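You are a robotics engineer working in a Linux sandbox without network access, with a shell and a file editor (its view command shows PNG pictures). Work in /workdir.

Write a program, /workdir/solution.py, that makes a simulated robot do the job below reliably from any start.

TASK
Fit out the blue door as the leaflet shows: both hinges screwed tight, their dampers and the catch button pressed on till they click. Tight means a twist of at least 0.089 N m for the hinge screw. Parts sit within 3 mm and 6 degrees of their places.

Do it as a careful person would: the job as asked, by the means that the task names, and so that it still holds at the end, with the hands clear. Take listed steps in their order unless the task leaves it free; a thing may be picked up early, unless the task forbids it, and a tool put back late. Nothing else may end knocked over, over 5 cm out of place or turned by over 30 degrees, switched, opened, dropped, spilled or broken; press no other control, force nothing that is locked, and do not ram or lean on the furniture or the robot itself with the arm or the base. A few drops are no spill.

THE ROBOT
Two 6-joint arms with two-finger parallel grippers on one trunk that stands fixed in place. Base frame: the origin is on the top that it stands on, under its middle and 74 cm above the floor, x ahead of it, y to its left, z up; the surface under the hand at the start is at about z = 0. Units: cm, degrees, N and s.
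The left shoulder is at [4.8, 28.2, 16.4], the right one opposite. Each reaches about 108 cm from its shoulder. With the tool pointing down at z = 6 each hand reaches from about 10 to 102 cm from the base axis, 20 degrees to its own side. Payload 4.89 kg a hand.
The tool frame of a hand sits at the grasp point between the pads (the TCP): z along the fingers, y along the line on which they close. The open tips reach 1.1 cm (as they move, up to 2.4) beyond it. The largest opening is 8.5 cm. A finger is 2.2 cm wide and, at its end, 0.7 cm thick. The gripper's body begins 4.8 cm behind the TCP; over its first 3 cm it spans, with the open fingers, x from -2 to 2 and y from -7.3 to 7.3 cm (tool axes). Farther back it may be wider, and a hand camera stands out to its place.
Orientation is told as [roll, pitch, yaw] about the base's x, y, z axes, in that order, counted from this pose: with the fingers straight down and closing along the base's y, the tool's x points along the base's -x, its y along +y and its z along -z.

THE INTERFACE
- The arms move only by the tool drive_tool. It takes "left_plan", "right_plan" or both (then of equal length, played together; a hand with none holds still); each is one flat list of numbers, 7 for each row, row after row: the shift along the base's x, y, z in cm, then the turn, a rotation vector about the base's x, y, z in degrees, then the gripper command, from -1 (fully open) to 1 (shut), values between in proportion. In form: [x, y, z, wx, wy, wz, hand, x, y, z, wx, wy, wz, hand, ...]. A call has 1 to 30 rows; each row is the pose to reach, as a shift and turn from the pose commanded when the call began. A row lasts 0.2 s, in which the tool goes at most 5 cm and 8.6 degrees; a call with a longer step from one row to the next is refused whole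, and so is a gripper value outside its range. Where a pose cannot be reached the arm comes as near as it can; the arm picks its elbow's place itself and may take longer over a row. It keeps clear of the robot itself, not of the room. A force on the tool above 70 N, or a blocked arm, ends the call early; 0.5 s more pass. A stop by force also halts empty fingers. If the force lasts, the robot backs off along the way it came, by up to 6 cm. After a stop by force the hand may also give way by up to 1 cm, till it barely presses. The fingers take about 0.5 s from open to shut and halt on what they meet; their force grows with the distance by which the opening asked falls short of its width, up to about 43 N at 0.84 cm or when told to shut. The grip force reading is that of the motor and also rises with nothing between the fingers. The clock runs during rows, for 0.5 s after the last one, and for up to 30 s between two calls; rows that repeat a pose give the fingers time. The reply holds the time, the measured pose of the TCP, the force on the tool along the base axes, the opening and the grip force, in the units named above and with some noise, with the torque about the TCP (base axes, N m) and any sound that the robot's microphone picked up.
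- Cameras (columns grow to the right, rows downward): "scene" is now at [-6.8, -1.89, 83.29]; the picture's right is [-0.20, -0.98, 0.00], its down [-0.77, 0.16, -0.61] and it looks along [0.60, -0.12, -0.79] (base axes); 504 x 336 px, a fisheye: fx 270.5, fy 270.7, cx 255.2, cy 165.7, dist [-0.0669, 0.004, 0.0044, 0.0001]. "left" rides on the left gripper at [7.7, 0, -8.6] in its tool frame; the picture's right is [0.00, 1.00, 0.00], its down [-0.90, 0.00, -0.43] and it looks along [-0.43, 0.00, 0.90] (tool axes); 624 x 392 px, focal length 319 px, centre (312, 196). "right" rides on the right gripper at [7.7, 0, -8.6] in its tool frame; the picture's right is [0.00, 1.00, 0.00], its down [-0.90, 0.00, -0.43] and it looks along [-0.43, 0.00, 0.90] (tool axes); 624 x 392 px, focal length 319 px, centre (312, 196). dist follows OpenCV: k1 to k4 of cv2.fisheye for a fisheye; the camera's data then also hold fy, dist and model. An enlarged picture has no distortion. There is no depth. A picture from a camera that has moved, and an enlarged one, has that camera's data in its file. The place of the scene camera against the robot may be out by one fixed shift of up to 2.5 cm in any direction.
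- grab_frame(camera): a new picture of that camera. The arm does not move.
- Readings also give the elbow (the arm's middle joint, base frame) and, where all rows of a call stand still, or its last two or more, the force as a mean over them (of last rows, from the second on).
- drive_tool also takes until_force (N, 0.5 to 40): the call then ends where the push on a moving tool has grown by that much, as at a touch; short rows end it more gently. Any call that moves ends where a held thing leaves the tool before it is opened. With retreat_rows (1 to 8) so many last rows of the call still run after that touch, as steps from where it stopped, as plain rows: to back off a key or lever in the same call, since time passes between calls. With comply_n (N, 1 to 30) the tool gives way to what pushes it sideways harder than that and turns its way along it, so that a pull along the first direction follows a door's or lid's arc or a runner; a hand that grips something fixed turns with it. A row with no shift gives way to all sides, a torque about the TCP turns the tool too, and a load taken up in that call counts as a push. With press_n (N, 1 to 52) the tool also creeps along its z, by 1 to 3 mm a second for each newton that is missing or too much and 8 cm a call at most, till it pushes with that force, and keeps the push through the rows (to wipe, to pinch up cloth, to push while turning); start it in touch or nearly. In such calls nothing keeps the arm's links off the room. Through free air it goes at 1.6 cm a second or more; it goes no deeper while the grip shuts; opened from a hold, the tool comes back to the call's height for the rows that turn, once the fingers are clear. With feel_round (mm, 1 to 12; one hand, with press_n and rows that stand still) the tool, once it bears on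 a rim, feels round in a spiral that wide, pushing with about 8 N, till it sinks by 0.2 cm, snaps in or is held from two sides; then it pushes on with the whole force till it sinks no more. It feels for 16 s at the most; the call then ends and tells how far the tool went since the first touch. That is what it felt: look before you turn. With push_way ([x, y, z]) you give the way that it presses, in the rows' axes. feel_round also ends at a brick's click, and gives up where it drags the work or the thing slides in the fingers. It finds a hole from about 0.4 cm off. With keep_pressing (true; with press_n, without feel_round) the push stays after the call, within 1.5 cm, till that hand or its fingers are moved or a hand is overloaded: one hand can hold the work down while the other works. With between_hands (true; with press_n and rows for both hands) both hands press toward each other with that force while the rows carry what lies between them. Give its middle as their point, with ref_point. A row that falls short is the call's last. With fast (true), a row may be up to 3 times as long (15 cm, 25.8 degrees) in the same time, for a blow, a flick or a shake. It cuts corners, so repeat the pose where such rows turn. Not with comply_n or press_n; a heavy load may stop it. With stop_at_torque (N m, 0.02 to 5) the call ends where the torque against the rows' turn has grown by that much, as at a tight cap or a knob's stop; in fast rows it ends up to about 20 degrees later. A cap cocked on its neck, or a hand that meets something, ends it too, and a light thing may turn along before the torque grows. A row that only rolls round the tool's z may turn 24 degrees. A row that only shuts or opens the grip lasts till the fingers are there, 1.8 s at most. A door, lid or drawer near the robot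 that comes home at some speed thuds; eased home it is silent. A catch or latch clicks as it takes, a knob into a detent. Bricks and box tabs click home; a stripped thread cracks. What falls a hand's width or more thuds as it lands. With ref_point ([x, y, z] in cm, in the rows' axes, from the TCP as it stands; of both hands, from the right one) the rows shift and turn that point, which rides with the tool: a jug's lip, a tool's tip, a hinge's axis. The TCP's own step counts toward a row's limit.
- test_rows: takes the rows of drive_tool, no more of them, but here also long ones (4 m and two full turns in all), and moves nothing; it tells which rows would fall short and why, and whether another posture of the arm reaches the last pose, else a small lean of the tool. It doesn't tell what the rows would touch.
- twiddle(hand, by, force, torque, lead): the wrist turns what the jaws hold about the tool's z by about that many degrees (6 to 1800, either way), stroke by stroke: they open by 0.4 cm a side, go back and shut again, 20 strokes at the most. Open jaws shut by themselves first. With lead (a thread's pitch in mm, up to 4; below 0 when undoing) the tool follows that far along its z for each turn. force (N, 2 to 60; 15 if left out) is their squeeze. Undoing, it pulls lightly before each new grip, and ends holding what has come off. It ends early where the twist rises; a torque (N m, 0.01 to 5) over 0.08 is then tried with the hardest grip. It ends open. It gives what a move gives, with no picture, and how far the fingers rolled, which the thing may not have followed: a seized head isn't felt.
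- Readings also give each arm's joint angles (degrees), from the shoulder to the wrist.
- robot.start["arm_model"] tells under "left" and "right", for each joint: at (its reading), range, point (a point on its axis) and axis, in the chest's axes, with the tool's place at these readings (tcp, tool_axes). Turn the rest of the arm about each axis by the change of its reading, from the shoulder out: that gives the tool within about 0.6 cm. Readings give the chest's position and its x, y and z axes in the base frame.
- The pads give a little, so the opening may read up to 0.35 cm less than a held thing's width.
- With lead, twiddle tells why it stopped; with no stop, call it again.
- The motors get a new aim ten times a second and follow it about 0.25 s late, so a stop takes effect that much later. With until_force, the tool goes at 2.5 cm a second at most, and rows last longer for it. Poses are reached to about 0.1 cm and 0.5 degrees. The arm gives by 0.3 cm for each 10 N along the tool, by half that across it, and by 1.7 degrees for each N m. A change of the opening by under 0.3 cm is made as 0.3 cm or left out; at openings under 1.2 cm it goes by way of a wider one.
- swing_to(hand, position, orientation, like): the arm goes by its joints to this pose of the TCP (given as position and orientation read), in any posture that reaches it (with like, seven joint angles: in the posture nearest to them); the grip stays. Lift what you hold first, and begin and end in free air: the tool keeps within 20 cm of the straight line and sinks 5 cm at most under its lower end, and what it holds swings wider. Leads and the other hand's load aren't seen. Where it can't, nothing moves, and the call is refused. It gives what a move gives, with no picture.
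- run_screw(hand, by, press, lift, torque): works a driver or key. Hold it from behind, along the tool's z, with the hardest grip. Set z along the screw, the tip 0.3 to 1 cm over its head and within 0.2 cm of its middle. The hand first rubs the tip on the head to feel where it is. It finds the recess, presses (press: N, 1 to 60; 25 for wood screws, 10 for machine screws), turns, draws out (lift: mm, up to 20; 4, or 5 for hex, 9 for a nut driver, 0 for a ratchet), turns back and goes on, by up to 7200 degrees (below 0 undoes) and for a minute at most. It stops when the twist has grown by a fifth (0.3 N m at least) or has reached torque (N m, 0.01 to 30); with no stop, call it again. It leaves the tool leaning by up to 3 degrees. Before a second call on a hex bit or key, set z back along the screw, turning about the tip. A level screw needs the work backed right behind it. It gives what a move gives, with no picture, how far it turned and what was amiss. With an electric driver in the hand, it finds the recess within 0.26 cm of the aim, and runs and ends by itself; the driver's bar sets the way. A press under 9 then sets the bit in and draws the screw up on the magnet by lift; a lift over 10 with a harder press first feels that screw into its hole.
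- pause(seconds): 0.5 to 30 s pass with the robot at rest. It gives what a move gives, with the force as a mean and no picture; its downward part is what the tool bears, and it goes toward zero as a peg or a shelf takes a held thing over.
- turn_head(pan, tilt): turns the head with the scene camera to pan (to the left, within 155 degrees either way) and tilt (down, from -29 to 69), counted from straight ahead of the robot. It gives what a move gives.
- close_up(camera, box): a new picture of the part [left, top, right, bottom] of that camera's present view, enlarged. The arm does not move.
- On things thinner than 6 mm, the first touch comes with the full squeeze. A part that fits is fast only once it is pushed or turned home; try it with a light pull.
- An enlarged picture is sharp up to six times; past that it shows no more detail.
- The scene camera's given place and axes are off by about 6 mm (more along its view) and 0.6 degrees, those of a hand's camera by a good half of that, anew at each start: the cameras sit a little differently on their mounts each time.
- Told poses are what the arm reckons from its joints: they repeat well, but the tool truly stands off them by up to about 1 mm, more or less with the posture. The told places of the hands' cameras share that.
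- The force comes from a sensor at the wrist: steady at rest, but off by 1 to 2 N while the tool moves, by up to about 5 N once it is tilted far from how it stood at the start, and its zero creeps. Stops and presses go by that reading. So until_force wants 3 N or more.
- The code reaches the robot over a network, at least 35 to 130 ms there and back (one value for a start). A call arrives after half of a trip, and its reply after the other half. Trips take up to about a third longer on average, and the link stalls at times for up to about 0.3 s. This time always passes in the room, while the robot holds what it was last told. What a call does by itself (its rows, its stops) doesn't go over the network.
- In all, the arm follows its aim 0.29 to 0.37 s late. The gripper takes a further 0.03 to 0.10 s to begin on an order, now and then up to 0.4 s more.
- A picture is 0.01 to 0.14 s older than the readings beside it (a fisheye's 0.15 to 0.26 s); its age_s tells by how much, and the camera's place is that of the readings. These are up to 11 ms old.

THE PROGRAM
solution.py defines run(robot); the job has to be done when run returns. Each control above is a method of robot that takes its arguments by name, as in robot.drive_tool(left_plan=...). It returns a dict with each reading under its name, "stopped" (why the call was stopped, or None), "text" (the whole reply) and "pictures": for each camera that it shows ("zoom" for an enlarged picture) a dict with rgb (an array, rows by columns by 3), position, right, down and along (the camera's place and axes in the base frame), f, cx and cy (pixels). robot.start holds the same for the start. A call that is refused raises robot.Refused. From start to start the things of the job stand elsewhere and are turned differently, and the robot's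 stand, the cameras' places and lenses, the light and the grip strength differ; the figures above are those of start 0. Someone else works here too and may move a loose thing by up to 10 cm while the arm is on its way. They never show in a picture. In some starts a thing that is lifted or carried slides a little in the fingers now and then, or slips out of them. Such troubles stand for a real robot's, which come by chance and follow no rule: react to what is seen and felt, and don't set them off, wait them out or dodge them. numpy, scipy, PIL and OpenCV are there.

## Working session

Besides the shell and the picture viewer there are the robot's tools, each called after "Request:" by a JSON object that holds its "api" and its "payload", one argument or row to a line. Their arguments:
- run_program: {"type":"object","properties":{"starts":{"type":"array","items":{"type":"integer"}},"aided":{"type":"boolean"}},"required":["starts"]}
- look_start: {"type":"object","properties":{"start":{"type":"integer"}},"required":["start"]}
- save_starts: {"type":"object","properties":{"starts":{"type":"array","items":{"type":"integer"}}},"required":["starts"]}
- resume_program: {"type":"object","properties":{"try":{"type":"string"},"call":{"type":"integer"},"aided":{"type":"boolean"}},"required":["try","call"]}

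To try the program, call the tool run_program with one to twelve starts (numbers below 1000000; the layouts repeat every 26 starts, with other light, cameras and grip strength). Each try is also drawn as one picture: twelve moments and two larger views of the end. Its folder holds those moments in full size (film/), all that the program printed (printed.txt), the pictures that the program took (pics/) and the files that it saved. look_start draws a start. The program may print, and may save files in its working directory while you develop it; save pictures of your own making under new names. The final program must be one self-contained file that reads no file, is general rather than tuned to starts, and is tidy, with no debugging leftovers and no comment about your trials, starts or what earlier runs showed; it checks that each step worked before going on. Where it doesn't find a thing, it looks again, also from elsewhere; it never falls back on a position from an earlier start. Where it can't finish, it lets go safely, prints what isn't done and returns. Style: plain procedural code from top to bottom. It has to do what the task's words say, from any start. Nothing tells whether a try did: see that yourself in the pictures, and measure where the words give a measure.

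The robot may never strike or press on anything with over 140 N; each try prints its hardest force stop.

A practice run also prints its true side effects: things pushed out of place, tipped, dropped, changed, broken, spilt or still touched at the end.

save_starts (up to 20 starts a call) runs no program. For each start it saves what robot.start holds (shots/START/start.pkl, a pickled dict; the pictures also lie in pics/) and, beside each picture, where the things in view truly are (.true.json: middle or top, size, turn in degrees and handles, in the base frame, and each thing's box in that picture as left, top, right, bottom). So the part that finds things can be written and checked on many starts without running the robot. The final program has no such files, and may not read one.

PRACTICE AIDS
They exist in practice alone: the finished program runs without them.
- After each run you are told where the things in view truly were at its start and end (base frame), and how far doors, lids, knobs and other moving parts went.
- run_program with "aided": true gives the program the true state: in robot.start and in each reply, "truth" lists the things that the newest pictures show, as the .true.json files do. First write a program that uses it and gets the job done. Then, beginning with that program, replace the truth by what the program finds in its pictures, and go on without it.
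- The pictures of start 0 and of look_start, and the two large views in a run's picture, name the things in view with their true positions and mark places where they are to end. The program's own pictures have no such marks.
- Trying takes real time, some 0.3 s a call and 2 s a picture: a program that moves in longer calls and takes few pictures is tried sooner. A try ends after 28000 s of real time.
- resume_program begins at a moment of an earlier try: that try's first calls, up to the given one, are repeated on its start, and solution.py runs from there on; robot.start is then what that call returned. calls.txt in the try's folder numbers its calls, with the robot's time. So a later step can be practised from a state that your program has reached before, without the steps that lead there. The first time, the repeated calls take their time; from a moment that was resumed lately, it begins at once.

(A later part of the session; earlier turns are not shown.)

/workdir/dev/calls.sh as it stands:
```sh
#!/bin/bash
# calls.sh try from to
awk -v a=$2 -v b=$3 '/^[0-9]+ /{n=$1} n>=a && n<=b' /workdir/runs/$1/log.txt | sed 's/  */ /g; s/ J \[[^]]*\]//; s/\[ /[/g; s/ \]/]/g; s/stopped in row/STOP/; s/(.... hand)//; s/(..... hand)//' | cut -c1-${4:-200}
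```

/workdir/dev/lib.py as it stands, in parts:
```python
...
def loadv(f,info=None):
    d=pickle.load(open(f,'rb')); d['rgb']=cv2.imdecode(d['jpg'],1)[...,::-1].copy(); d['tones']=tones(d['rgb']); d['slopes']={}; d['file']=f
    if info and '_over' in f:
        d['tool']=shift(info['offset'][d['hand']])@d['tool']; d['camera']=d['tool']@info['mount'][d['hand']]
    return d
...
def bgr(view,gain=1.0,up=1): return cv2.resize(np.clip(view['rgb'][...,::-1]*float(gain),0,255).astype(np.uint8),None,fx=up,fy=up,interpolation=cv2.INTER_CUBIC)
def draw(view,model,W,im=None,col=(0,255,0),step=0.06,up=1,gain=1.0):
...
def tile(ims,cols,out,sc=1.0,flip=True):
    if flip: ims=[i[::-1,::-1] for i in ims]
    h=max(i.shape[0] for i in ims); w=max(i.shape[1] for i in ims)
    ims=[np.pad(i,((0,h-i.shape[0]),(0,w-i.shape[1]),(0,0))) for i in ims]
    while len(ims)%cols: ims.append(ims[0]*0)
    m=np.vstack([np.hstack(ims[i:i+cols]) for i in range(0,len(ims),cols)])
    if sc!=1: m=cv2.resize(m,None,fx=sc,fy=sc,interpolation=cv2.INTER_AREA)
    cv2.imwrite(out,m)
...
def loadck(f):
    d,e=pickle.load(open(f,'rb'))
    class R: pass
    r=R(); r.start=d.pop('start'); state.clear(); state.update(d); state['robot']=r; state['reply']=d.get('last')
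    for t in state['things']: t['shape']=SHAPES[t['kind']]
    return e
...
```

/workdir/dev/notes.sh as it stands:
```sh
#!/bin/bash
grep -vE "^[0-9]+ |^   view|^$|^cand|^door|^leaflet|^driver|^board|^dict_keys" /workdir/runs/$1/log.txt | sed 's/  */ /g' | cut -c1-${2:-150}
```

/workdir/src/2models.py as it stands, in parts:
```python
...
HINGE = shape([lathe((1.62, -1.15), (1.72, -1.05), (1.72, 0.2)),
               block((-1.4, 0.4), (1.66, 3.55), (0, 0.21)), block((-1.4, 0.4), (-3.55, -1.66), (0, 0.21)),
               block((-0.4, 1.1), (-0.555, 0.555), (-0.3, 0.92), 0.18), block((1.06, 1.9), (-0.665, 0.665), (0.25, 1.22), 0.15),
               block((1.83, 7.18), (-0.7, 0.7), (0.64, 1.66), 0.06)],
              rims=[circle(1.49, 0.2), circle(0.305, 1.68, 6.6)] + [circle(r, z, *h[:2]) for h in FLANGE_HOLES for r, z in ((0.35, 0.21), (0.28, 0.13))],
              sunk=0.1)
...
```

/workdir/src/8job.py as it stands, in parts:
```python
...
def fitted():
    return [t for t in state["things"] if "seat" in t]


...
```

```bash
cd /workdir; dev/calls.sh 049_start110 718 768 210; ls runs/049_start110; tail -30 runs/049_start110/printed.txt | cut -c1-200
```

```text
718 run l t 1098.6 n 4 p [45.06 6.06 7.66] o [0.0, 0.0, -138.3] F [-1.2, -0.1, -0.3] Tq [0.04, -0.2, 0.02] w 1.36 g 0.0 | 
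CHECKPOINT 718 home real 1410 cpu 223
720 check_screw l t 1100.2 n 4 p [42. 6.6 13.52] o [0.0, -13.4, -138.3] F [-0.8, -0.2, -0.1] Tq [0.04, -0.16, 0.03] w 1.36 g 0.1 | 
 view 183 check_screw
723 check_screw l t 1102.6 n 8 p [34.69 4.05 8.17] o [0.1, 31.4, -138.1] F [-2.7, -0.2, -0.7] Tq [0.04, -0.38, -0.09] w 1.36 g 0.2 | 
 view 184 check_screw
726 check_screw l t 1104.7 n 6 p [45.61 -5.44 9.19] o [0.1, 17.0, -138.4] F [-2.2, -0.1, -1.1] Tq [0.04, -0.35, -0.05] w 1.36 g 0.0 | 
 view 185 check_screw
 view 186 check_screw
wide [-0.098 0.026] yaw 0.02 share 0.77
track door [0.086 0.006 -0.039] [-0.34, 0.66] share 0.37
measured screw [0.033 0.005 0.154] [-0.066 0.035 -0.131] share 0.54
729 check_screw l t 1106.7 n 3 p [45.6 -5.44 9.19] o [0.2, 17.0, -138.4] F [-2.1, -0.1, -0.8] Tq [0.04, -0.32, -0.04] w 1.36 g 0.0 | 
731 check_screw l t 1110.3 n 14 p [45.08 6.05 5.77] o [0.1, 0.1, -90.2] F [-1.5, 0.4, 0.5] Tq [-0.06, -0.26, 0.03] w 1.36 g 0.1 | 
732 check_screw l t 1114.0 n 17 {'until_force': 4} p [45.05 6.04 4.42] o [0.1, 0.1, -90.2] F [-1.1, 0.1, 0.5] Tq [-0.03, -0.17, 0.04] w 1.36 g 0.1 | STOP 16 : the force on the tool changed by as much as was ask
flange -0.034
733 tighten l t 1116.1 n 7 p [45.04 6.06 4.43] o [0.1, 0.1, -54.9] F [-1.1, 0.4, 0.2] Tq [-0.06, -0.18, 0.04] w 1.36 g 0.1 | 
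734 tighten l t 1117.6 n 3 p [45.03 6.06 4.44] o [0.0, 0.2, -55.0] F [-2.1, 1.0, 1.4] Tq [-0.06, -0.24, 0.03] w 0.87 g 44.8 | 
735 tighten l t 1122.0 n 18 {'stop_at_torque': 0.094} p [45.04 6.05 4.44] o [0.1, -0.1, -125.0] F [-1.0, 0.0, 0.3] Tq [0.02, -0.19, 0.04] w 0.87 g 44.9 | 
736 tighten l t 1123.5 n 3 p [45.04 6.04 4.44] o [0.1, 0.0, -125.0] F [-0.8, 0.1, 0.1] Tq [-0.01, -0.15, 0.03] w 1.45 g 0.1 | 
737 tighten l t 1126.4 n 11 p [45.04 6.05 4.43] o [0.2, 0.0, -55.1] F [-0.7, 0.2, 0.1] Tq [-0.01, -0.13, 0.01] w 1.45 g 0.1 | 
738 tighten l t 1127.9 n 3 p [45.03 6.05 4.43] o [0.1, 0.0, -55.1] F [-1.4, 0.1, 0.2] Tq [-0.1, -0.08, 0.01] w 0.84 g 44.0 | 
739 tighten l t 1133.0 n 18 {'stop_at_torque': 0.094} p [45.04 6.05 4.42] o [-0.1, -0.1, -124.8] F [-0.3, 0.5, -0.3] Tq [-0.07, -0.16, 0.04] w 0.84 g 44.2 | 
740 tighten l t 1134.5 n 3 p [45.04 6.05 4.42] o [-0.1, -0.1, -124.8] F [-1.7, 0.3, -0.6] Tq [-0.04, -0.26, 0.0] w 1.45 g 0.1 | 
741 tighten l t 1137.4 n 11 p [45.03 6.06 4.42] o [0.0, -0.1, -54.9] F [-1.0, 0.7, -0.5] Tq [-0.07, -0.16, 0.01] w 1.45 g 0.2 | 
742 tighten l t 1139.0 n 3 p [45.03 6.05 4.43] o [0.0, 0.0, -54.9] F [-1.2, 0.7, -0.1] Tq [-0.1, -0.18, 0.01] w 0.87 g 45.1 | 
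743 tighten l t 1144.5 n 18 {'stop_at_torque': 0.094} p [45.01 6.04 4.42] o [-0.1, 0.0, -124.9] F [-1.8, 0.3, 1.2] Tq [0.03, -0.17, 0.0] w 0.87 g 44.5 | 
744 tighten l t 1146.0 n 3 p [45.01 6.04 4.42] o [0.0, 0.0, -124.9] F [-1.3, 0.3, -0.2] Tq [-0.03, -0.21, 0.0] w 1.45 g 0.0 | 
745 tighten l t 1148.9 n 11 p [45.07 6.07 4.43] o [0.0, 0.1, -55.0] F [-1.1, 0.1, -0.1] Tq [0.01, -0.21, 0.02] w 1.45 g 0.0 | 
746 tighten l t 1150.4 n 3 p [45.04 6.05 4.43] o [0.0, 0.2, -55.0] F [-2.3, -0.8, -0.1] Tq [0.0, -0.11, 0.02] w 0.87 g 44.6 | 
747 tighten l t 1155.5 n 18 {'stop_at_torque': 0.094} p [44.96 6.05 4.44] o [-0.3, -0.3, -125.2] F [-3.8, -0.4, 0.7] Tq [-0.06, -0.1, 0.05] w 0.87 g 45.2 | 
748 tighten l t 1157.2 n 3 p [45.06 6.09 4.43] o [0.0, 0.1, -125.3] F [-1.3, 0.3, 0.0] Tq [-0.04, -0.22, 0.03] w 1.45 g 0.0 | 
749 tighten l t 1160.1 n 11 p [45.08 6.04 4.43] o [0.0, 0.2, -55.1] F [-0.9, 0.6, -0.4] Tq [-0.06, -0.14, 0.01] w 1.45 g 0.1 | 
750 tighten l t 1161.6 n 3 p [45.08 6.04 4.44] o [0.0, 0.2, -55.1] F [-2.0, -0.6, -0.4] Tq [-0.02, -0.15, 0.02] w 0.87 g 44.9 | 
751 tighten l t 1163.6 n 18 {'stop_at_torque': 0.094} p [45.05 6.03 4.44] o [-0.1, 0.1, -76.4] F [-0.8, 0.0, 0.1] Tq [0.02, -0.15, -0.04] w 0.87 g 45.4 | STOP 7 : the torque grew by the amount asked; the comman
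752 tighten l t 1165.0 n 3 p [45.04 6.02 4.44] o [-0.1, 0.2, -76.2] F [-0.9, 0.3, -0.4] Tq [-0.03, -0.15, 0.03] w 1.36 g 0.1 | 
753 tighten l t 1166.7 n 5 p [45.04 6.02 4.43] o [-0.1, 0.2, -54.6] F [-1.5, 0.5, 0.1] Tq [-0.06, -0.25, 0.04] w 1.36 g 0.1 | 
754 tighten l t 1168.2 n 3 p [45.06 6.04 4.45] o [0.0, 0.2, -54.5] F [-0.2, 1.3, 0.5] Tq [0.01, -0.16, 0.06] w 0.87 g 45.0 | 
755 tighten l t 1173.1 n 18 {'stop_at_torque': 0.094} p [44.97 6.04 4.44] o [-0.2, 0.2, -109.0] F [-1.2, 1.4, -0.7] Tq [-0.1, -0.16, -0.03] w 0.87 g 44.7 | STOP 16 : the torque grew by the amount asked; the com
756 tighten l t 1174.6 n 3 p [44.97 6.03 4.46] o [-0.2, 0.1, -108.4] F [-0.7, 0.6, -0.8] Tq [-0.09, -0.12, 0.01] w 1.45 g 0.1 | 
757 tighten l t 1177.1 n 9 p [45.05 6.04 4.46] o [-0.1, 0.1, -54.4] F [-0.5, -0.1, 0.0] Tq [0.02, -0.08, 0.01] w 1.45 g 0.0 | 
758 tighten l t 1178.6 n 3 p [45.05 6.04 4.46] o [-0.1, 0.1, -54.4] F [-1.1, 0.0, 0.0] Tq [-0.04, -0.14, 0.03] w 0.87 g 44.4 | 
759 tighten l t 1179.5 n 18 {'stop_at_torque': 0.094} p [45.05 6.04 4.46] o [-0.1, 0.1, -54.8] F [-1.0, 0.6, -0.1] Tq [-0.07, -0.17, -0.04] w 0.87 g 44.3 | STOP 2 : the torque grew by the amount asked; the comm
760 tighten l t 1181.0 n 3 p [45.05 6.04 4.45] o [-0.1, 0.1, -54.6] F [-0.9, 0.5, -0.4] Tq [-0.06, -0.14, 0.03] w 1.45 g 0.1 | 
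761 tighten l t 1182.3 n 3 p [45.05 6.04 4.46] o [-0.1, 0.1, -54.6] F [-1.2, 0.8, -0.1] Tq [-0.1, -0.18, 0.01] w 1.45 g 0.0 | 
762 tighten l t 1183.8 n 3 p [45.05 6.04 4.45] o [-0.1, 0.1, -54.6] F [-1.3, 0.4, 0.3] Tq [-0.07, -0.2, 0.06] w 0.87 g 44.8 | 
763 tighten l t 1186.7 n 11 p [44.98 6.08 4.47] o [-0.2, 0.1, -124.5] F [-1.0, 0.6, 0.4] Tq [-0.03, -0.12, 0.08] w 0.87 g 44.9 | 
764 tighten l t 1188.0 n 3 p [44.98 6.08 4.47] o [-0.2, 0.1, -124.5] F [-0.6, 0.3, 0.5] Tq [-0.02, -0.11, 0.01] w 1.45 g 0.1 | 
765 tighten l t 1191.0 n 11 p [45.05 6.1 4.45] o [-0.2, 0.2, -55.0] F [-0.8, 0.2, -0.2] Tq [-0.02, -0.13, 0.0] w 1.45 g 0.2 | 
766 tighten l t 1192.5 n 3 p [45.03 6.09 4.45] o [-0.2, 0.2, -54.5] F [-2.3, -0.7, 0.1] Tq [-0.03, -0.13, 0.0] w 0.87 g 44.6 | 
767 tighten l t 1195.4 n 11 p [44.98 6.08 4.48] o [-0.3, 0.0, -124.5] F [-0.7, -0.2, 0.0] Tq [0.06, -0.06, 0.08] w 0.87 g 44.5 | 
768 tighten l t 1196.9 n 3 p [44.98 6.08 4.47] o [-0.3, -0.1, -124.5] F [-0.8, -0.3, 0.1] Tq [0.05, -0.14, 0.01] w 1.45 g 0.0 | 
calls.txt
ck0214_hinge.pkl
ck0241_hinge.pkl
ck0258_hinge.pkl
ck0357_fast.pkl
ck0367_hinge.pkl
ck0395_fast.pkl
ck0405_screw.pkl
ck0428_screw.pkl
ck0529_screw.pkl
ck0552_screw.pkl
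ck0584_screw.pkl
ck0614_screw.pkl
ck0636_screw.pkl
ck0667_home.pkl
ck0718_home.pkl
ck0770_home.pkl
ck0819_home.pkl
ck0867_home.pkl
ck0918_home.pkl
ck0954_home.pkl
ck1002_home.pkl
ck1047_home.pkl
ck1100_damper.pkl
ck1130_fast.pkl
ck1158_damper.pkl
ck1186_fast.pkl
ck1213_button.pkl
ck1249_button.pkl
ck1273_button.pkl
ck1300_fast.pkl
ck1330_end.pkl
film
film.png
log.txt
pics
printed.txt
solution.py
v001_over.pkl
v002_over.pkl
v003_over.pkl
v004_over.pkl
v005_over.pkl
v006_over.pkl
v007_over.pkl
v008_over.pkl
v009_over.pkl
v010_over.pkl
v011_over.pkl
v012_over.pkl
v013_cal.pkl
v014_cal.pkl
v015_cal.pkl
v016_cal.pkl
v017_cal.pkl
v018_cal.pkl
v019_cal.pkl
v020_cal.pkl
v021_cal.pkl
v022_cal.pkl
v023_cal.pkl
v024_cal.pkl
v025_cal.pkl
v026_cal.pkl
v027_cal.pkl
v028_cal.pkl
v029_cal.pkl
v030_cal.pkl
v031_see_hinge.pkl
v032_see_hinge.pkl
v033_see_hinge.pkl
v034_see_hinge.pkl
v035_see_hinge.pkl
v036_see_hinge.pkl
v037_see_damper.pkl
v038_see_damper.pkl
v039_see_damper.pkl
v040_see_damper.pkl
v041_see_damper.pkl
v042_see_damper.pkl
v043_see_button.pkl
v044_see_button.pkl
v045_see_button.pkl
v046_see_button.pkl
v047_see_button.pkl
v048_see_button.pkl
v049_see_button.pkl
v050_see_button.pkl
v051_see_button.pkl
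v052_see_screw.pkl
v053_see_screw.pkl
v054_see_screw.pkl
v055_see_screw.pkl
v056_see_screw.pkl
v057_see_screw.pkl
v058_see_screw.pkl
v059_see_screw.pkl
v060_see_screw.pkl
v061_see_screw.pkl
v062_see_screw.pkl
v063_see_screw.pkl
v064_see_screw.pkl
v065_see_screw.pkl
v066_see_screw.pkl
v067_see_hinge.pkl
v068_see_hinge.pkl
v069_see_hinge.pkl
v070_take_hinge.pkl
v071_see_hinge.pkl
v072_see_hinge.pkl
v073_see_hinge.pkl
v074_take_hinge.pkl
v075_over.pkl
v076_over.pkl
v077_over.pkl
v078_over.pkl
v079_over.pkl
v080_over.pkl
v081_over.pkl
v082_over.pkl
v083_over.pkl
v084_over.pkl
v085_over.pkl
v086_over.pkl
v087_see_hinge.pkl
v088_see_hinge.pkl
v089_see_hinge.pkl
v090_see_button.pkl
v091_see_button.pkl
v092_see_button.pkl
v093_see_hinge.pkl
v094_see_hinge.pkl
v095_see_hinge.pkl
v096_take_hinge.pkl
v097_set_hinge.pkl
v098_set_hinge.pkl
v099_set_hinge.pkl
v100_set_hinge.pkl
v101_set_hinge.pkl
v102_set_hinge.pkl
v103_check_hinge.pkl
v104_check_hinge.pkl
v105_check_hinge.pkl
v106_check_hinge.pkl
v107_see_hinge.pkl
v108_see_hinge.pkl
v109_see_hinge.pkl
v110_take_hinge.pkl
v111_set_hinge.pkl
v112_set_hinge.pkl
v113_set_hinge.pkl
v114_check_hinge.pkl
v115_check_hinge.pkl
v116_check_hinge.pkl
v117_check_hinge.pkl
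v118_see_screw.pkl
v119_see_screw.pkl
v120_see_screw.pkl
v121_take_screw.pkl
v122_over.pkl
v123_over.pkl
v124_over.pkl
v125_over.pkl
v126_over.pkl
v127_over.pkl
v128_over.pkl
v129_over.pkl
v130_over.pkl
v131_over.pkl
v132_over.pkl
v133_over.pkl
v134_see_screw.pkl
v135_see_screw.pkl
v136_see_screw.pkl
v137_see_screw.pkl
v138_see_screw.pkl
v139_see_screw.pkl
v140_see_screw.pkl
v141_see_screw.pkl
v142_see_screw.pkl
v143_see_screw.pkl
v144_see_screw.pkl
v145_see_screw.pkl
v146_take_screw.pkl
v147_set_screw.pkl
v148_set_screw.pkl
v149_set_screw.pkl
v150_see_screw.pkl
v151_see_screw.pkl
v152_see_screw.pkl
v153_take_screw.pkl
v154_see_screw.pkl
v155_see_screw.pkl
v156_see_screw.pkl
v157_take_screw.pkl
v158_set_screw.pkl
v159_set_screw.pkl
v160_set_screw.pkl
v161_see_screw.pkl
v162_see_screw.pkl
v163_see_screw.pkl
v164_take_screw.pkl
v165_set_screw.pkl
v166_set_screw.pkl
v167_set_screw.pkl
v168_see_screw.pkl
v169_see_screw.pkl
v170_see_screw.pkl
v171_take_screw.pkl
v172_see_screw.pkl
v173_see_screw.pkl
v174_see_screw.pkl
v175_take_screw.pkl
v176_set_screw.pkl
v177_set_screw.pkl
v178_set_screw.pkl
v179_check_screw.pkl
v180_check_screw.pkl
v181_check_screw.pkl
v182_check_screw.pkl
v183_check_screw.pkl
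v184_check_screw.pkl
v185_check_screw.pkl
v186_check_screw.pkl
v187_check_screw.pkl
v188_check_screw.pkl
v189_check_screw.pkl
v190_check_screw.pkl
v191_check_screw.pkl
v192_check_screw.pkl
v193_check_screw.pkl
v194_check_screw.pkl
v195_check_screw.pkl
v196_check_screw.pkl
v197_check_screw.pkl
v198_check_screw.pkl
v199_check_screw.pkl
v200_check_screw.pkl
v201_check_screw.pkl
v202_check_screw.pkl
v203_check_screw.pkl
v204_check_screw.pkl
v205_check_screw.pkl
v206_check_screw.pkl
v207_check_screw.pkl
v208_check_screw.pkl
v209_check_screw.pkl
v210_check_screw.pkl
v211_check_screw.pkl
v212_check_screw.pkl
v213_check_screw.pkl
v214_check_screw.pkl
v215_see_damper.pkl
v216_see_damper.pkl
v217_see_damper.pkl
v218_take_damper.pkl
v219_set_damper.pkl
v220_set_damper.pkl
v221_set_damper.pkl
v222_check_damper.pkl
v223_check_damper.pkl
v224_check_damper.pkl
v225_check_damper.pkl
v226_check_damper.pkl
v227_check_damper.pkl
v228_check_damper.pkl
v229_check_damper.pkl
v230_see_damper.pkl
v231_see_damper.pkl
v232_see_damper.pkl
v233_take_damper.pkl
v234_set_damper.pkl
v235_set_damper.pkl
v236_set_damper.pkl
v237_check_damper.pkl
v238_check_damper.pkl
v239_check_damper.pkl
v240_check_damper.pkl
v241_check_damper.pkl
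v242_check_damper.pkl
v243_check_damper.pkl
v244_check_damper.pkl
v245_see_button.pkl
v246_see_button.pkl
v247_see_button.pkl
v248_see_button.pkl
v249_see_button.pkl
v250_see_button.pkl
v251_take_button.pkl
v252_see_button.pkl
v253_see_button.pkl
v254_see_button.pkl
v255_take_button.pkl
v256_see_button.pkl
v257_see_button.pkl
v258_see_button.pkl
v259_take_button.pkl
v260_set_button.pkl
v261_set_button.pkl
v262_set_button.pkl
v263_check_button.pkl
v264_check_button.pkl
v265_check_button.pkl
v266_check_button.pkl
v267_check_button.pkl
v268_check_button.pkl
v269_check_button.pkl
v270_check_button.pkl
hinge done 451.5
hinge done 506.5
screw done 716.9
screw done 838.5
screw done 897.7
screw done 994.2
tightening done 1199.8
tightening done 1389.0
tightening done 1657.5
tightening done 1852.7
damper done 1928.9
damper done 2001.0
button done 2176.4
The door is fitted out.
```

```bash
cd /workdir; python3 dev/tz.py $(ls runs | grep -E '^049') ; grep -h "passed its limit" runs/049*/log.txt | sed 's/  */ /g; s/ J \[[^]]*\]//' | cut -c1-260
```

```text
above touch
-0.050 {'free': 4, 'stop': 1}
-0.025 {'final': 3, 'free': 5, 'hard': 1, 'stop': 4}
-0.000 {'false': 22, 'final': 39, 'free': 85, 'hard': 2, 'slip': 1, 'stop': 45}
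0.025 {'final': 19, 'free': 44, 'hard': 1, 'stop': 13}
0.050 {'final': 10, 'free': 10, 'stop': 6}
0.075 {'free': 4, 'slip': 1, 'stop': 2}
0.100 {'final': 1}
above nominal
-0.125 {'free': 1, 'hard': 1, 'stop': 1}
-0.100 {'false': 5, 'final': 8, 'free': 6, 'hard': 1, 'stop': 5}
-0.075 {'false': 4, 'final': 13, 'free': 42, 'hard': 1, 'slip': 1, 'stop': 21}
-0.050 {'false': 9, 'final': 23, 'free': 51, 'stop': 19}
-0.025 {'false': 2, 'final': 13, 'free': 24, 'hard': 1, 'stop': 10}
-0.000 {'false': 2, 'final': 9, 'free': 21, 'stop': 11}
0.025 {'final': 4, 'free': 4, 'stop': 2}
0.050 {'final': 2, 'free': 3, 'slip': 1, 'stop': 2}
505 tighten l t 818.7 n 3 p [41.5 6.43 4.37] o [0.0, -0.3, -127.2] F [-0.1, -0.9, 0.6] Tq [0.11, -0.05, 0.02] w 1.45 g 0.0 | stopped in row 3 (left hand): the force on the tool passed its limit at 137 N (the readings are from after the stop); the commanded pos
761 tighten r t 1217.8 n 18 {'stop_at_torque': 0.094} p [40.3 -6.03 4.38] o [0.1, 0.1, 76.7] F [-1.8, -1.5, 0.5] Tq [0.06, 0.07, 0.0] w 0.89 g 49.1 | stopped in row 13 (right hand): the force on the tool passed its limit at 94 N (the readings are from after th
765 tighten r t 1226.2 n 18 {'stop_at_torque': 0.094} p [40.34 -5.96 4.36] o [0.1, 0.0, 82.3] F [-1.6, -3.1, 3.0] Tq [0.11, 0.07, 0.0] w 0.89 g 48.6 | stopped in row 12 (right hand): the force on the tool passed its limit at 103 N (the readings are from after 
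833 tighten r t 1306.0 n 18 {'stop_at_torque': 0.094} p [42. -7.54 4.43] o [0.0, 0.0, 66.4] F [2.5, 0.6, -0.1] Tq [0.04, 0.05, -0.02] w 0.88 g 43.7 | stopped in row 16 (right hand): the force on the tool passed its limit at 88 N (the readings are from after th
467 take_screw r t 710.4 n 3 p [ 46.15 -25.49 3.19] o [0.4, 0.0, 3.4] F [0.6, -1.5, 6.1] Tq [0.04, 0.2, 0.05] w 0.0 g 39.2 | stopped in row 1 (right hand): the force on the tool passed its limit at 105 N (the readings are from after the stop); the commanded po
802 tighten r t 1348.0 n 18 {'stop_at_torque': 0.094} p [ 39.56 -12.07 4.36] o [0.1, 0.2, 119.9] F [0.0, -0.4, 0.9] Tq [-0.07, 0.11, 0.03] w 0.88 g 48.6 | stopped in row 3 (right hand): the force on the tool passed its limit at 70 N (the readings are from afte
```

```bash
cd /workdir; dev/calls.sh 049_start106 494 512 190; grep -n "^flange" runs/049*/log.txt | awk '{printf "%s ", $2}'
```

```text
494 check_screw l t 792.5 n 3 p [41.11 -3.76 10.07] o [0.0, 12.0, -148.6] F [-0.6, -1.4, -0.1] Tq [0.16, -0.11, 0.05] w 1.35 g 0.0 | 
496 check_screw l t 796.2 n 14 p [41.49 6.38 5.79] o [0.2, -0.2, -91.9] F [0.0, -1.4, 0.4] Tq [0.16, -0.04, 0.02] w 1.35 g 0.1 | 
497 check_screw l t 799.8 n 17 {'until_force': 4} p [41.54 6.45 4.38] o [0.2, -0.2, -91.9] F [-0.4, -0.9, 0.5] Tq [0.12, -0.08, 0.03] w 1.35 g 0.1 | STOP 15 : the force on the tool changed b
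flange -0.080
498 tighten l t 802.0 n 7 p [41.51 6.45 4.38] o [0.0, -0.1, -57.3] F [0.0, -1.2, 0.0] Tq [0.15, -0.04, 0.04] w 1.35 g 0.0 | 
499 tighten l t 803.5 n 3 p [41.53 6.47 4.38] o [0.0, -0.1, -57.3] F [0.7, 0.5, 0.3] Tq [0.07, -0.06, 0.05] w 0.88 g 39.2 | 
500 tighten l t 807.7 n 18 {'stop_at_torque': 0.094} p [41.5 6.45 4.4] o [0.0, -0.1, -103.2] F [-0.8, -1.4, 0.6] Tq [0.11, -0.05, 0.04] w 0.88 g 38.7 | STOP 13 : the torque grew by the amoun
501 tighten l t 809.2 n 3 p [41.51 6.45 4.39] o [0.0, -0.1, -103.1] F [0.1, -1.1, 0.3] Tq [0.15, 0.0, 0.03] w 1.35 g 0.0 | 
502 tighten l t 811.5 n 8 p [41.5 6.45 4.38] o [0.0, -0.1, -57.1] F [0.3, -0.9, 0.1] Tq [0.11, 0.03, 0.03] w 1.35 g 0.1 | 
503 tighten l t 813.1 n 3 p [41.52 6.46 4.4] o [0.0, -0.1, -57.1] F [0.5, -0.4, 0.4] Tq [0.13, -0.04, 0.01] w 0.93 g 38.7 | 
504 tighten l t 817.4 n 18 {'stop_at_torque': 0.094} p [41.49 6.46 4.38] o [-0.1, -0.1, -127.2] F [0.0, -0.7, -0.4] Tq [0.12, -0.04, 0.03] w 0.88 g 39.0 | 
505 tighten l t 818.7 n 3 p [41.5 6.43 4.37] o [0.0, -0.3, -127.2] F [-0.1, -0.9, 0.6] Tq [0.11, -0.05, 0.02] w 1.45 g 0.0 | STOP 3 : the force on the tool passed its limit at 137 N (the rea
506 tighten l t 821.6 n 11 p [41.39 6.48 4.45] o [-0.2, 0.4, -57.0] F [-3.8, -1.3, 1.1] Tq [0.14, 0.05, 0.0] w 1.48 g 1.3 | stops so far: 1, the hardest at 137 N
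507 tighten l t 823.1 n 3 p [41.44 6.47 4.47] o [0.1, 0.2, -57.0] F [-2.4, -1.6, 0.7] Tq [0.09, 0.02, 0.02] w 0.88 g 38.7 | stops so far: 1, the hardest at 137 N
508 tighten l t 827.5 n 18 {'stop_at_torque': 0.094} p [41.53 6.48 4.44] o [0.2, 0.3, -127.1] F [2.6, -1.5, -0.3] Tq [0.18, -0.09, 0.05] w 0.88 g 39.1 | stops so far: 1, the hardest at 137 N
509 tighten l t 829.0 n 3 p [41.43 6.47 4.43] o [0.2, 0.3, -127.1] F [-0.4, -1.3, 0.2] Tq [0.18, -0.09, 0.04] w 1.45 g 0.0 | stops so far: 1, the hardest at 137 N
510 tighten l t 832.0 n 11 p [41.44 6.47 4.42] o [0.3, 0.3, -57.0] F [0.1, -1.2, 0.0] Tq [0.14, -0.01, 0.03] w 1.45 g 0.1 | stops so far: 1, the hardest at 137 N
511 tighten l t 833.5 n 3 p [41.4 6.45 4.42] o [-0.1, -0.1, -57.1] F [-2.3, -2.3, -0.2] Tq [0.08, -0.03, 0.04] w 0.88 g 39.0 | stops so far: 1, the hardest at 137 N
512 tighten l t 838.7 n 18 {'stop_at_torque': 0.094} p [41.48 6.46 4.39] o [0.0, 0.2, -127.2] F [-0.1, -1.4, 0.3] Tq [0.13, -0.13, 0.01] w 0.88 g 39.0 | stops so far: 1, the hardest at 137 N
-0.057 -0.057 -0.067 -0.057 -0.053 -0.053 -0.053 -0.073 -0.060 -0.080 -0.100 -0.080 -0.049 -0.049 -0.039 -0.029 -0.044 -0.034 -0.034 -0.054 -0.069 -0.059 -0.059 -0.079 -0.049 -0.075 -0.065 -0.105 -0.105 -0.073 -0.103 -0.083 -0.083 -0.055 -0.055 -0.065 -0.055 -0.075 -0.085 -0.065 -0.075 -0.088 -0.068 -0.078 -0.068 -0.078 -0.069 -0.059 -0.069 -0.079 0.007 -0.003 -0.013 -0.023 -0.014 -0.014 -0.034 -0.014 -0.050 -0.060 -0.090 -0.060 -0.086 -0.126 -0.026 -0.106 -0.096 -0.066 -0.076 -0.066 -0.066 -0.019 -0.029 0.001 -0.009 0.001 
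```

```bash
cd /workdir; dev/notes.sh 049_start106 200 | sed -n '/CHECKPOINT .* damper/,$p' | head -90; cat dev/lib.py
```

```text
CHECKPOINT 850 damper real 2745 cpu 148
located damper [39.931 15.495 1.896] from [39.92 15.487 1.897] tilt 1.0 share 0.67
PLAN damper {'cost': -1.62, 'contact': [-0.0, 0.0, 1.97], 'width': 2.3, 'opening': 3.3, 'up': [-0.0, 0.01, 1.0], 'rough': False, 'gap': 0.6, 'hand': 'left', 'direct': True} 0.0
hover [ 0.015 -0.043 0. ] 0.0 share 0.85
wide [-0.01 -0.019] yaw -3.01 share 0.79
track door [ 0.007 0.033 -0.011] [0.47, -1.97] share 0.45
load damper [0.11 0.018 0.003] [0.617 2.557 0.381] share 0.48 plain 0.48
entry [-0.025 -0.027 0.275]
SETBACK entry
wide [ 0.087 -0.005] yaw -3.11 share 0.79
track door [-0.001 0.024 -0. ] [0.44, -1.97] share 0.44
load damper [0.008 0.045 0.003] [-1.263 0.161 -0.772] share 0.53 plain 0.52
entry [0.027 0.059 0.807]
SETBACK entry
wide [-0.017 -0.02 ] yaw -3.01 share 0.81
track door [ 0.007 0.044 -0.01 ] [0.53, -1.97] share 0.47
load damper [0. 0.016 0.003] [ 0.507 -0.165 -0.772] share 0.57 plain 0.57
entry [-0.003 -0.043 0.256]
SETBACK entry
wide [ 0.071 -0.044] yaw -3.30 share 0.78
track door [ 0.004 0.027 -0.005] [-0.33, -1.97] share 0.41
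load damper [0.001 0.003 0.003] [ 0.157 -0.165 -0.148] share 0.58 plain 0.58
entry [-0.025 0.012 0.772]
SETBACK entry
wide [0.027 0.005] yaw -3.21 share 0.78
track door [0.002 0.024 0.004] [0.11, -1.97] share 0.40
load damper [0. 0.001 0.003] [ 0.018 -0.059 -0.073] share 0.58 plain 0.58
entry [ 0.011 -0.105 0.25 ]
CHECKPOINT 917 fast real 2864 cpu 158
wide [ 0.157 -0.216] yaw -3.48 share 0.80
track door [ 0.022 0.049 -0.01 ] [0.34, -1.97] share 0.37
measured damper [ 0.02 -0.032 0.142] [-1.178 0.195 -0.311] share 0.59
wide [-0.088 -0.026] yaw -3.62 share 0.81
track door [ 0.05 0.015 -0.017] [0.62, -1.97] share 0.35
measured damper [0.045 0.002 0.032] [ 0.09 0.224 -0.008] share 0.67
CHECKPOINT 944 damper real 2905 cpu 160
located damper [50.999 19.957 1.241] from [50.972 20.012 1.141] tilt 90.0 share 0.59
PLAN damper {'cost': 0.62, 'contact': [-0.0, 0.0, 2.08], 'width': 3.9, 'opening': 4.9, 'up': [-0.0, -0.0, 1.0], 'rough': True, 'gap': 0.4, 'hand': 'left', 'direct': False} 0.0
hover [-0.031 0.071 0. ] 0.0 share 0.68
CHECKPOINT 968 damper real 2950 cpu 162
located damper [27.915 2.033 2.95 ] from [27.927 1.989 3.03 ] tilt 89.0 share 0.57
PLAN damper {'cost': -0.03, 'contact': [-0.35, 0.0, 1.83], 'width': 3.9, 'opening': 4.9, 'up': [-0.0, 0.0, 1.0], 'rough': True, 'gap': 0.6, 'hand': 'left', 'direct': False} 55.0
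hover [0.011 0.041 0. ] 0.1 share 0.71
CHECKPOINT 991 damper real 2990 cpu 164
located damper [27.937 2.003 2.73 ] from [27.917 2.054 2.832] tilt 0.0 share 0.64
PLAN damper {'cost': -1.62, 'contact': [-0.0, -0.0, 1.97], 'width': 2.3, 'opening': 3.3, 'up': [-0.0, 0.0, 1.0], 'rough': False, 'gap': 0.6, 'hand': 'left', 'direct': True} 0.0
hover [0.006 0.025 0. ] 0.0 share 0.72
wide [0.03 0.026] yaw -3.66 share 0.78
track door [0.01 0.042 0. ] [0.62, 0.6] share 0.35
load damper [-0.017 0.04 0. ] [ 0.134 -0.338 -0.236] share 0.74 plain 0.74
entry [ 0.011 -0.032 0.647]
SETBACK entry
wide [-0.002 -0.044] yaw -3.60 share 0.82
track door [ 0.004 0.031 -0.001] [0.62, 1.67] share 0.42
load damper [-0.001 0.006 0. ] [-0.038 -0.112 -0.082] share 0.76 plain 0.76
entry [-0.017 0.13 0.638]
SETBACK entry
wide [-0.047 -0.046] yaw -3.64 share 0.82
track door [ 0.011 0.036 -0. ] [0.62, 1.76] share 0.42
load damper [-0. 0.003 -0. ] [-0.022 0.001 -0.028] share 0.76 plain 0.76
entry [-0.049 -0.139 0.658]
SETBACK entry
wide [ 0.026 -0.052] yaw -3.63 share 0.78
track door [ 0.004 0.039 -0.004] [0.62, 1.81] share 0.41
load damper [-0. 0. 0.] [ 0.039 -0.023 -0.011] share 0.76 plain 0.76
entry [-0.009 0.183 0.649]
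SETBACK entry
wide [ 0.003 -0.012] yaw -3.60 share 0.77
track door [ 0.006 0.026 -0.001] [0.62, 1.8] share 0.42
load damper [-0. -0.001 0. ] [0.003 0.055 0.055] share 0.76 plain 0.76
entry [ 0.02 -0.157 0.658]
SETBACK entry
SETBACK set_in
CHECKPOINT 1058 damper real 3100 cpu 171
located damper [27.886 2.034 2.767] from [27.94 2.089 2.747] tilt 1.0 share 0.64
PLAN damper {'cost': -1.62, 'contact': [-0.0, 0.0, 1.97], 'width': 2.3, 'opening': 3.3, 'up': [0.0, 0.01, 1.0], 'rough': False, 'gap': 0.6, 'hand': 'left', 'direct': True} 1.0
hover [0.028 0.011 0. ] 0.2 share 0.75
wide [-0.018 -0.023] yaw -3.65 share 0.77
track door [ 0.004 0.034 -0.005] [0.62, 1.74] share 0.41
load damper [0.004 0.052 0.001] [-0.862 0.168 0.12 ] share 0.73 plain 0.72
entry [ 0.024 -0.006 0.701]
SETBACK entry
wide [ 0.019 -0.036] yaw -3.59 share 0.77
track door [0.014 0.039 0.001] [0.62, 1.67] share 0.42
load damper [0. 0.007 0.001] [ 0.205 -0.056 -0.355] share 0.74 plain 0.74
entry [0.011 0.095 0.681]
SETBACK entry
wide [-0.023 -0.064] yaw -3.61 share 0.84
track door [ 0.007 0.037 -0.01 ] [0.62, 1.87] share 0.43
load damper [0.001 0.001 0.001] [ 0.03 -0.05 -0.067] share 0.75 plain 0.75
# offline: load final-style modules
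import pickle, glob, os, sys, time
import numpy as np, cv2
np.set_printoptions(suppress=True,linewidth=200,precision=3)
for _f in sorted(glob.glob('/workdir/src/[1-8]*.py')): exec(compile(open(_f).read(),_f,'exec'))
def record(view,rgb): pass
def note(*a): pass
def tag(t): pass
def loadv(f,info=None):
    d=pickle.load(open(f,'rb')); d['rgb']=cv2.imdecode(d['jpg'],1)[...,::-1].copy(); d['tones']=tones(d['rgb']); d['slopes']={}; d['file']=f
    if info and '_over' in f:
        d['tool']=shift(info['offset'][d['hand']])@d['tool']; d['camera']=d['tool']@info['mount'][d['hand']]
    return d
def loadall(pat,info=None): return [loadv(f,info) for f in sorted(glob.glob(pat))]
def loadinfo(r): return pickle.load(open(r+'/info.pkl','rb'))
def bgr(view,gain=1.0,up=1): return cv2.resize(np.clip(view['rgb'][...,::-1]*float(gain),0,255).astype(np.uint8),None,fx=up,fy=up,interpolation=cv2.INTER_CUBIC)
def draw(view,model,W,im=None,col=(0,255,0),step=0.06,up=1,gain=1.0):
    if im is None: im=bgr(view,gain,up)
    T=inverse(view['camera'])@W
    pts,n,d=contour(model,T,view,step)
    for u in pixels(view,apply(T,pts)):
        u=(u+0.5)*up-0.5
        x,y=int(round(u[0])),int(round(u[1]))
        im[y:y+1+(up>1),x:x+1+(up>1)]=col
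    return im
def tile(ims,cols,out,sc=1.0,flip=True):
    if flip: ims=[i[::-1,::-1] for i in ims]
    h=max(i.shape[0] for i in ims); w=max(i.shape[1] for i in ims)
    ims=[np.pad(i,((0,h-i.shape[0]),(0,w-i.shape[1]),(0,0))) for i in ims]
    while len(ims)%cols: ims.append(ims[0]*0)
    m=np.vstack([np.hstack(ims[i:i+cols]) for i in range(0,len(ims),cols)])
    if sc!=1: m=cv2.resize(m,None,fx=sc,fy=sc,interpolation=cv2.INTER_AREA)
    cv2.imwrite(out,m)
RUNS=sorted(glob.glob('/workdir/runs/036_*')+glob.glob('/workdir/runs/037_*')+glob.glob('/workdir/runs/038_*')+glob.glob('/workdir/runs/039_*'),key=lambda r:int(r.split('start')[1])%26)
def layout(r): return int(r.split('start')[1])%26
def truthpose(t): return pose(turn((t['yaw']+90)*Z),[*t['centre'][:2],0])
def checkpoint(*a, **k): pass
def loadck(f):
    d,e=pickle.load(open(f,'rb'))
    class R: pass
    r=R(); r.start=d.pop('start'); state.clear(); state.update(d); state['robot']=r; state['reply']=d.get('last')
    for t in state['things']: t['shape']=SHAPES[t['kind']]
    return e
def viewtimes(run):
    out={}; t=0
    for l in open('/workdir/runs/%s/log.txt'%run):
        w=l.split()
        if w and w[0].isdigit() and 't' in w: t=float(w[w.index('t')+1])
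        if w and w[0]=='view': out[int(w[1])]=t
    return out
```

```bash
cd /workdir; grep -E "^   view|CHECKPOINT" runs/049_start106/log.txt | sed -n '/CHECKPOINT 991/,/CHECKPOINT 1058/p' | tr '\n' ';'; cat > /tmp/a.py <<'E'
exec(open('/workdir/dev/lib.py').read())
loadck('/workdir/runs/049_start106/ck1058_damper.pkl')
fs=sorted(glob.glob('/workdir/runs/049_start106/v*set_damper.pkl'))
print([f[-22:] for f in fs[15:21]])
ims=[]
for f in fs[15:21]:
    v=loadv(f); im=bgr(v,1.3)
    for t in fitted():
        if t['kind']=='hinge': im=draw(v,HINGE,t['pose'],im)
    ims.append(im)
print(ims[0].shape)
tile(ims,3,'/tmp/m.png')
E
OMP_NUM_THREADS=1 python3 /tmp/a.py
```

```text
CHECKPOINT 991 damper real 2990 cpu 164;   view 183 see_damper;   view 184 see_damper;   view 185 see_damper;   view 186 take_damper;   view 187 set_damper;   view 188 set_damper;   view 189 set_damper;   view 190 set_damper;   view 191 set_damper;   view 192 set_damper;   view 193 set_damper;   view 194 set_damper;   view 195 set_damper;   view 196 set_damper;   view 197 set_damper;   view 198 set_damper;   view 199 set_damper;   view 200 set_damper;   view 201 set_damper;CHECKPOINT 1058 damper real 3100 cpu 171;['06/v187_set_damper.pkl', '06/v188_set_damper.pkl', '06/v189_set_damper.pkl', '06/v190_set_damper.pkl', '06/v191_set_damper.pkl', '06/v192_set_damper.pkl']
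(392, 624, 3)
```

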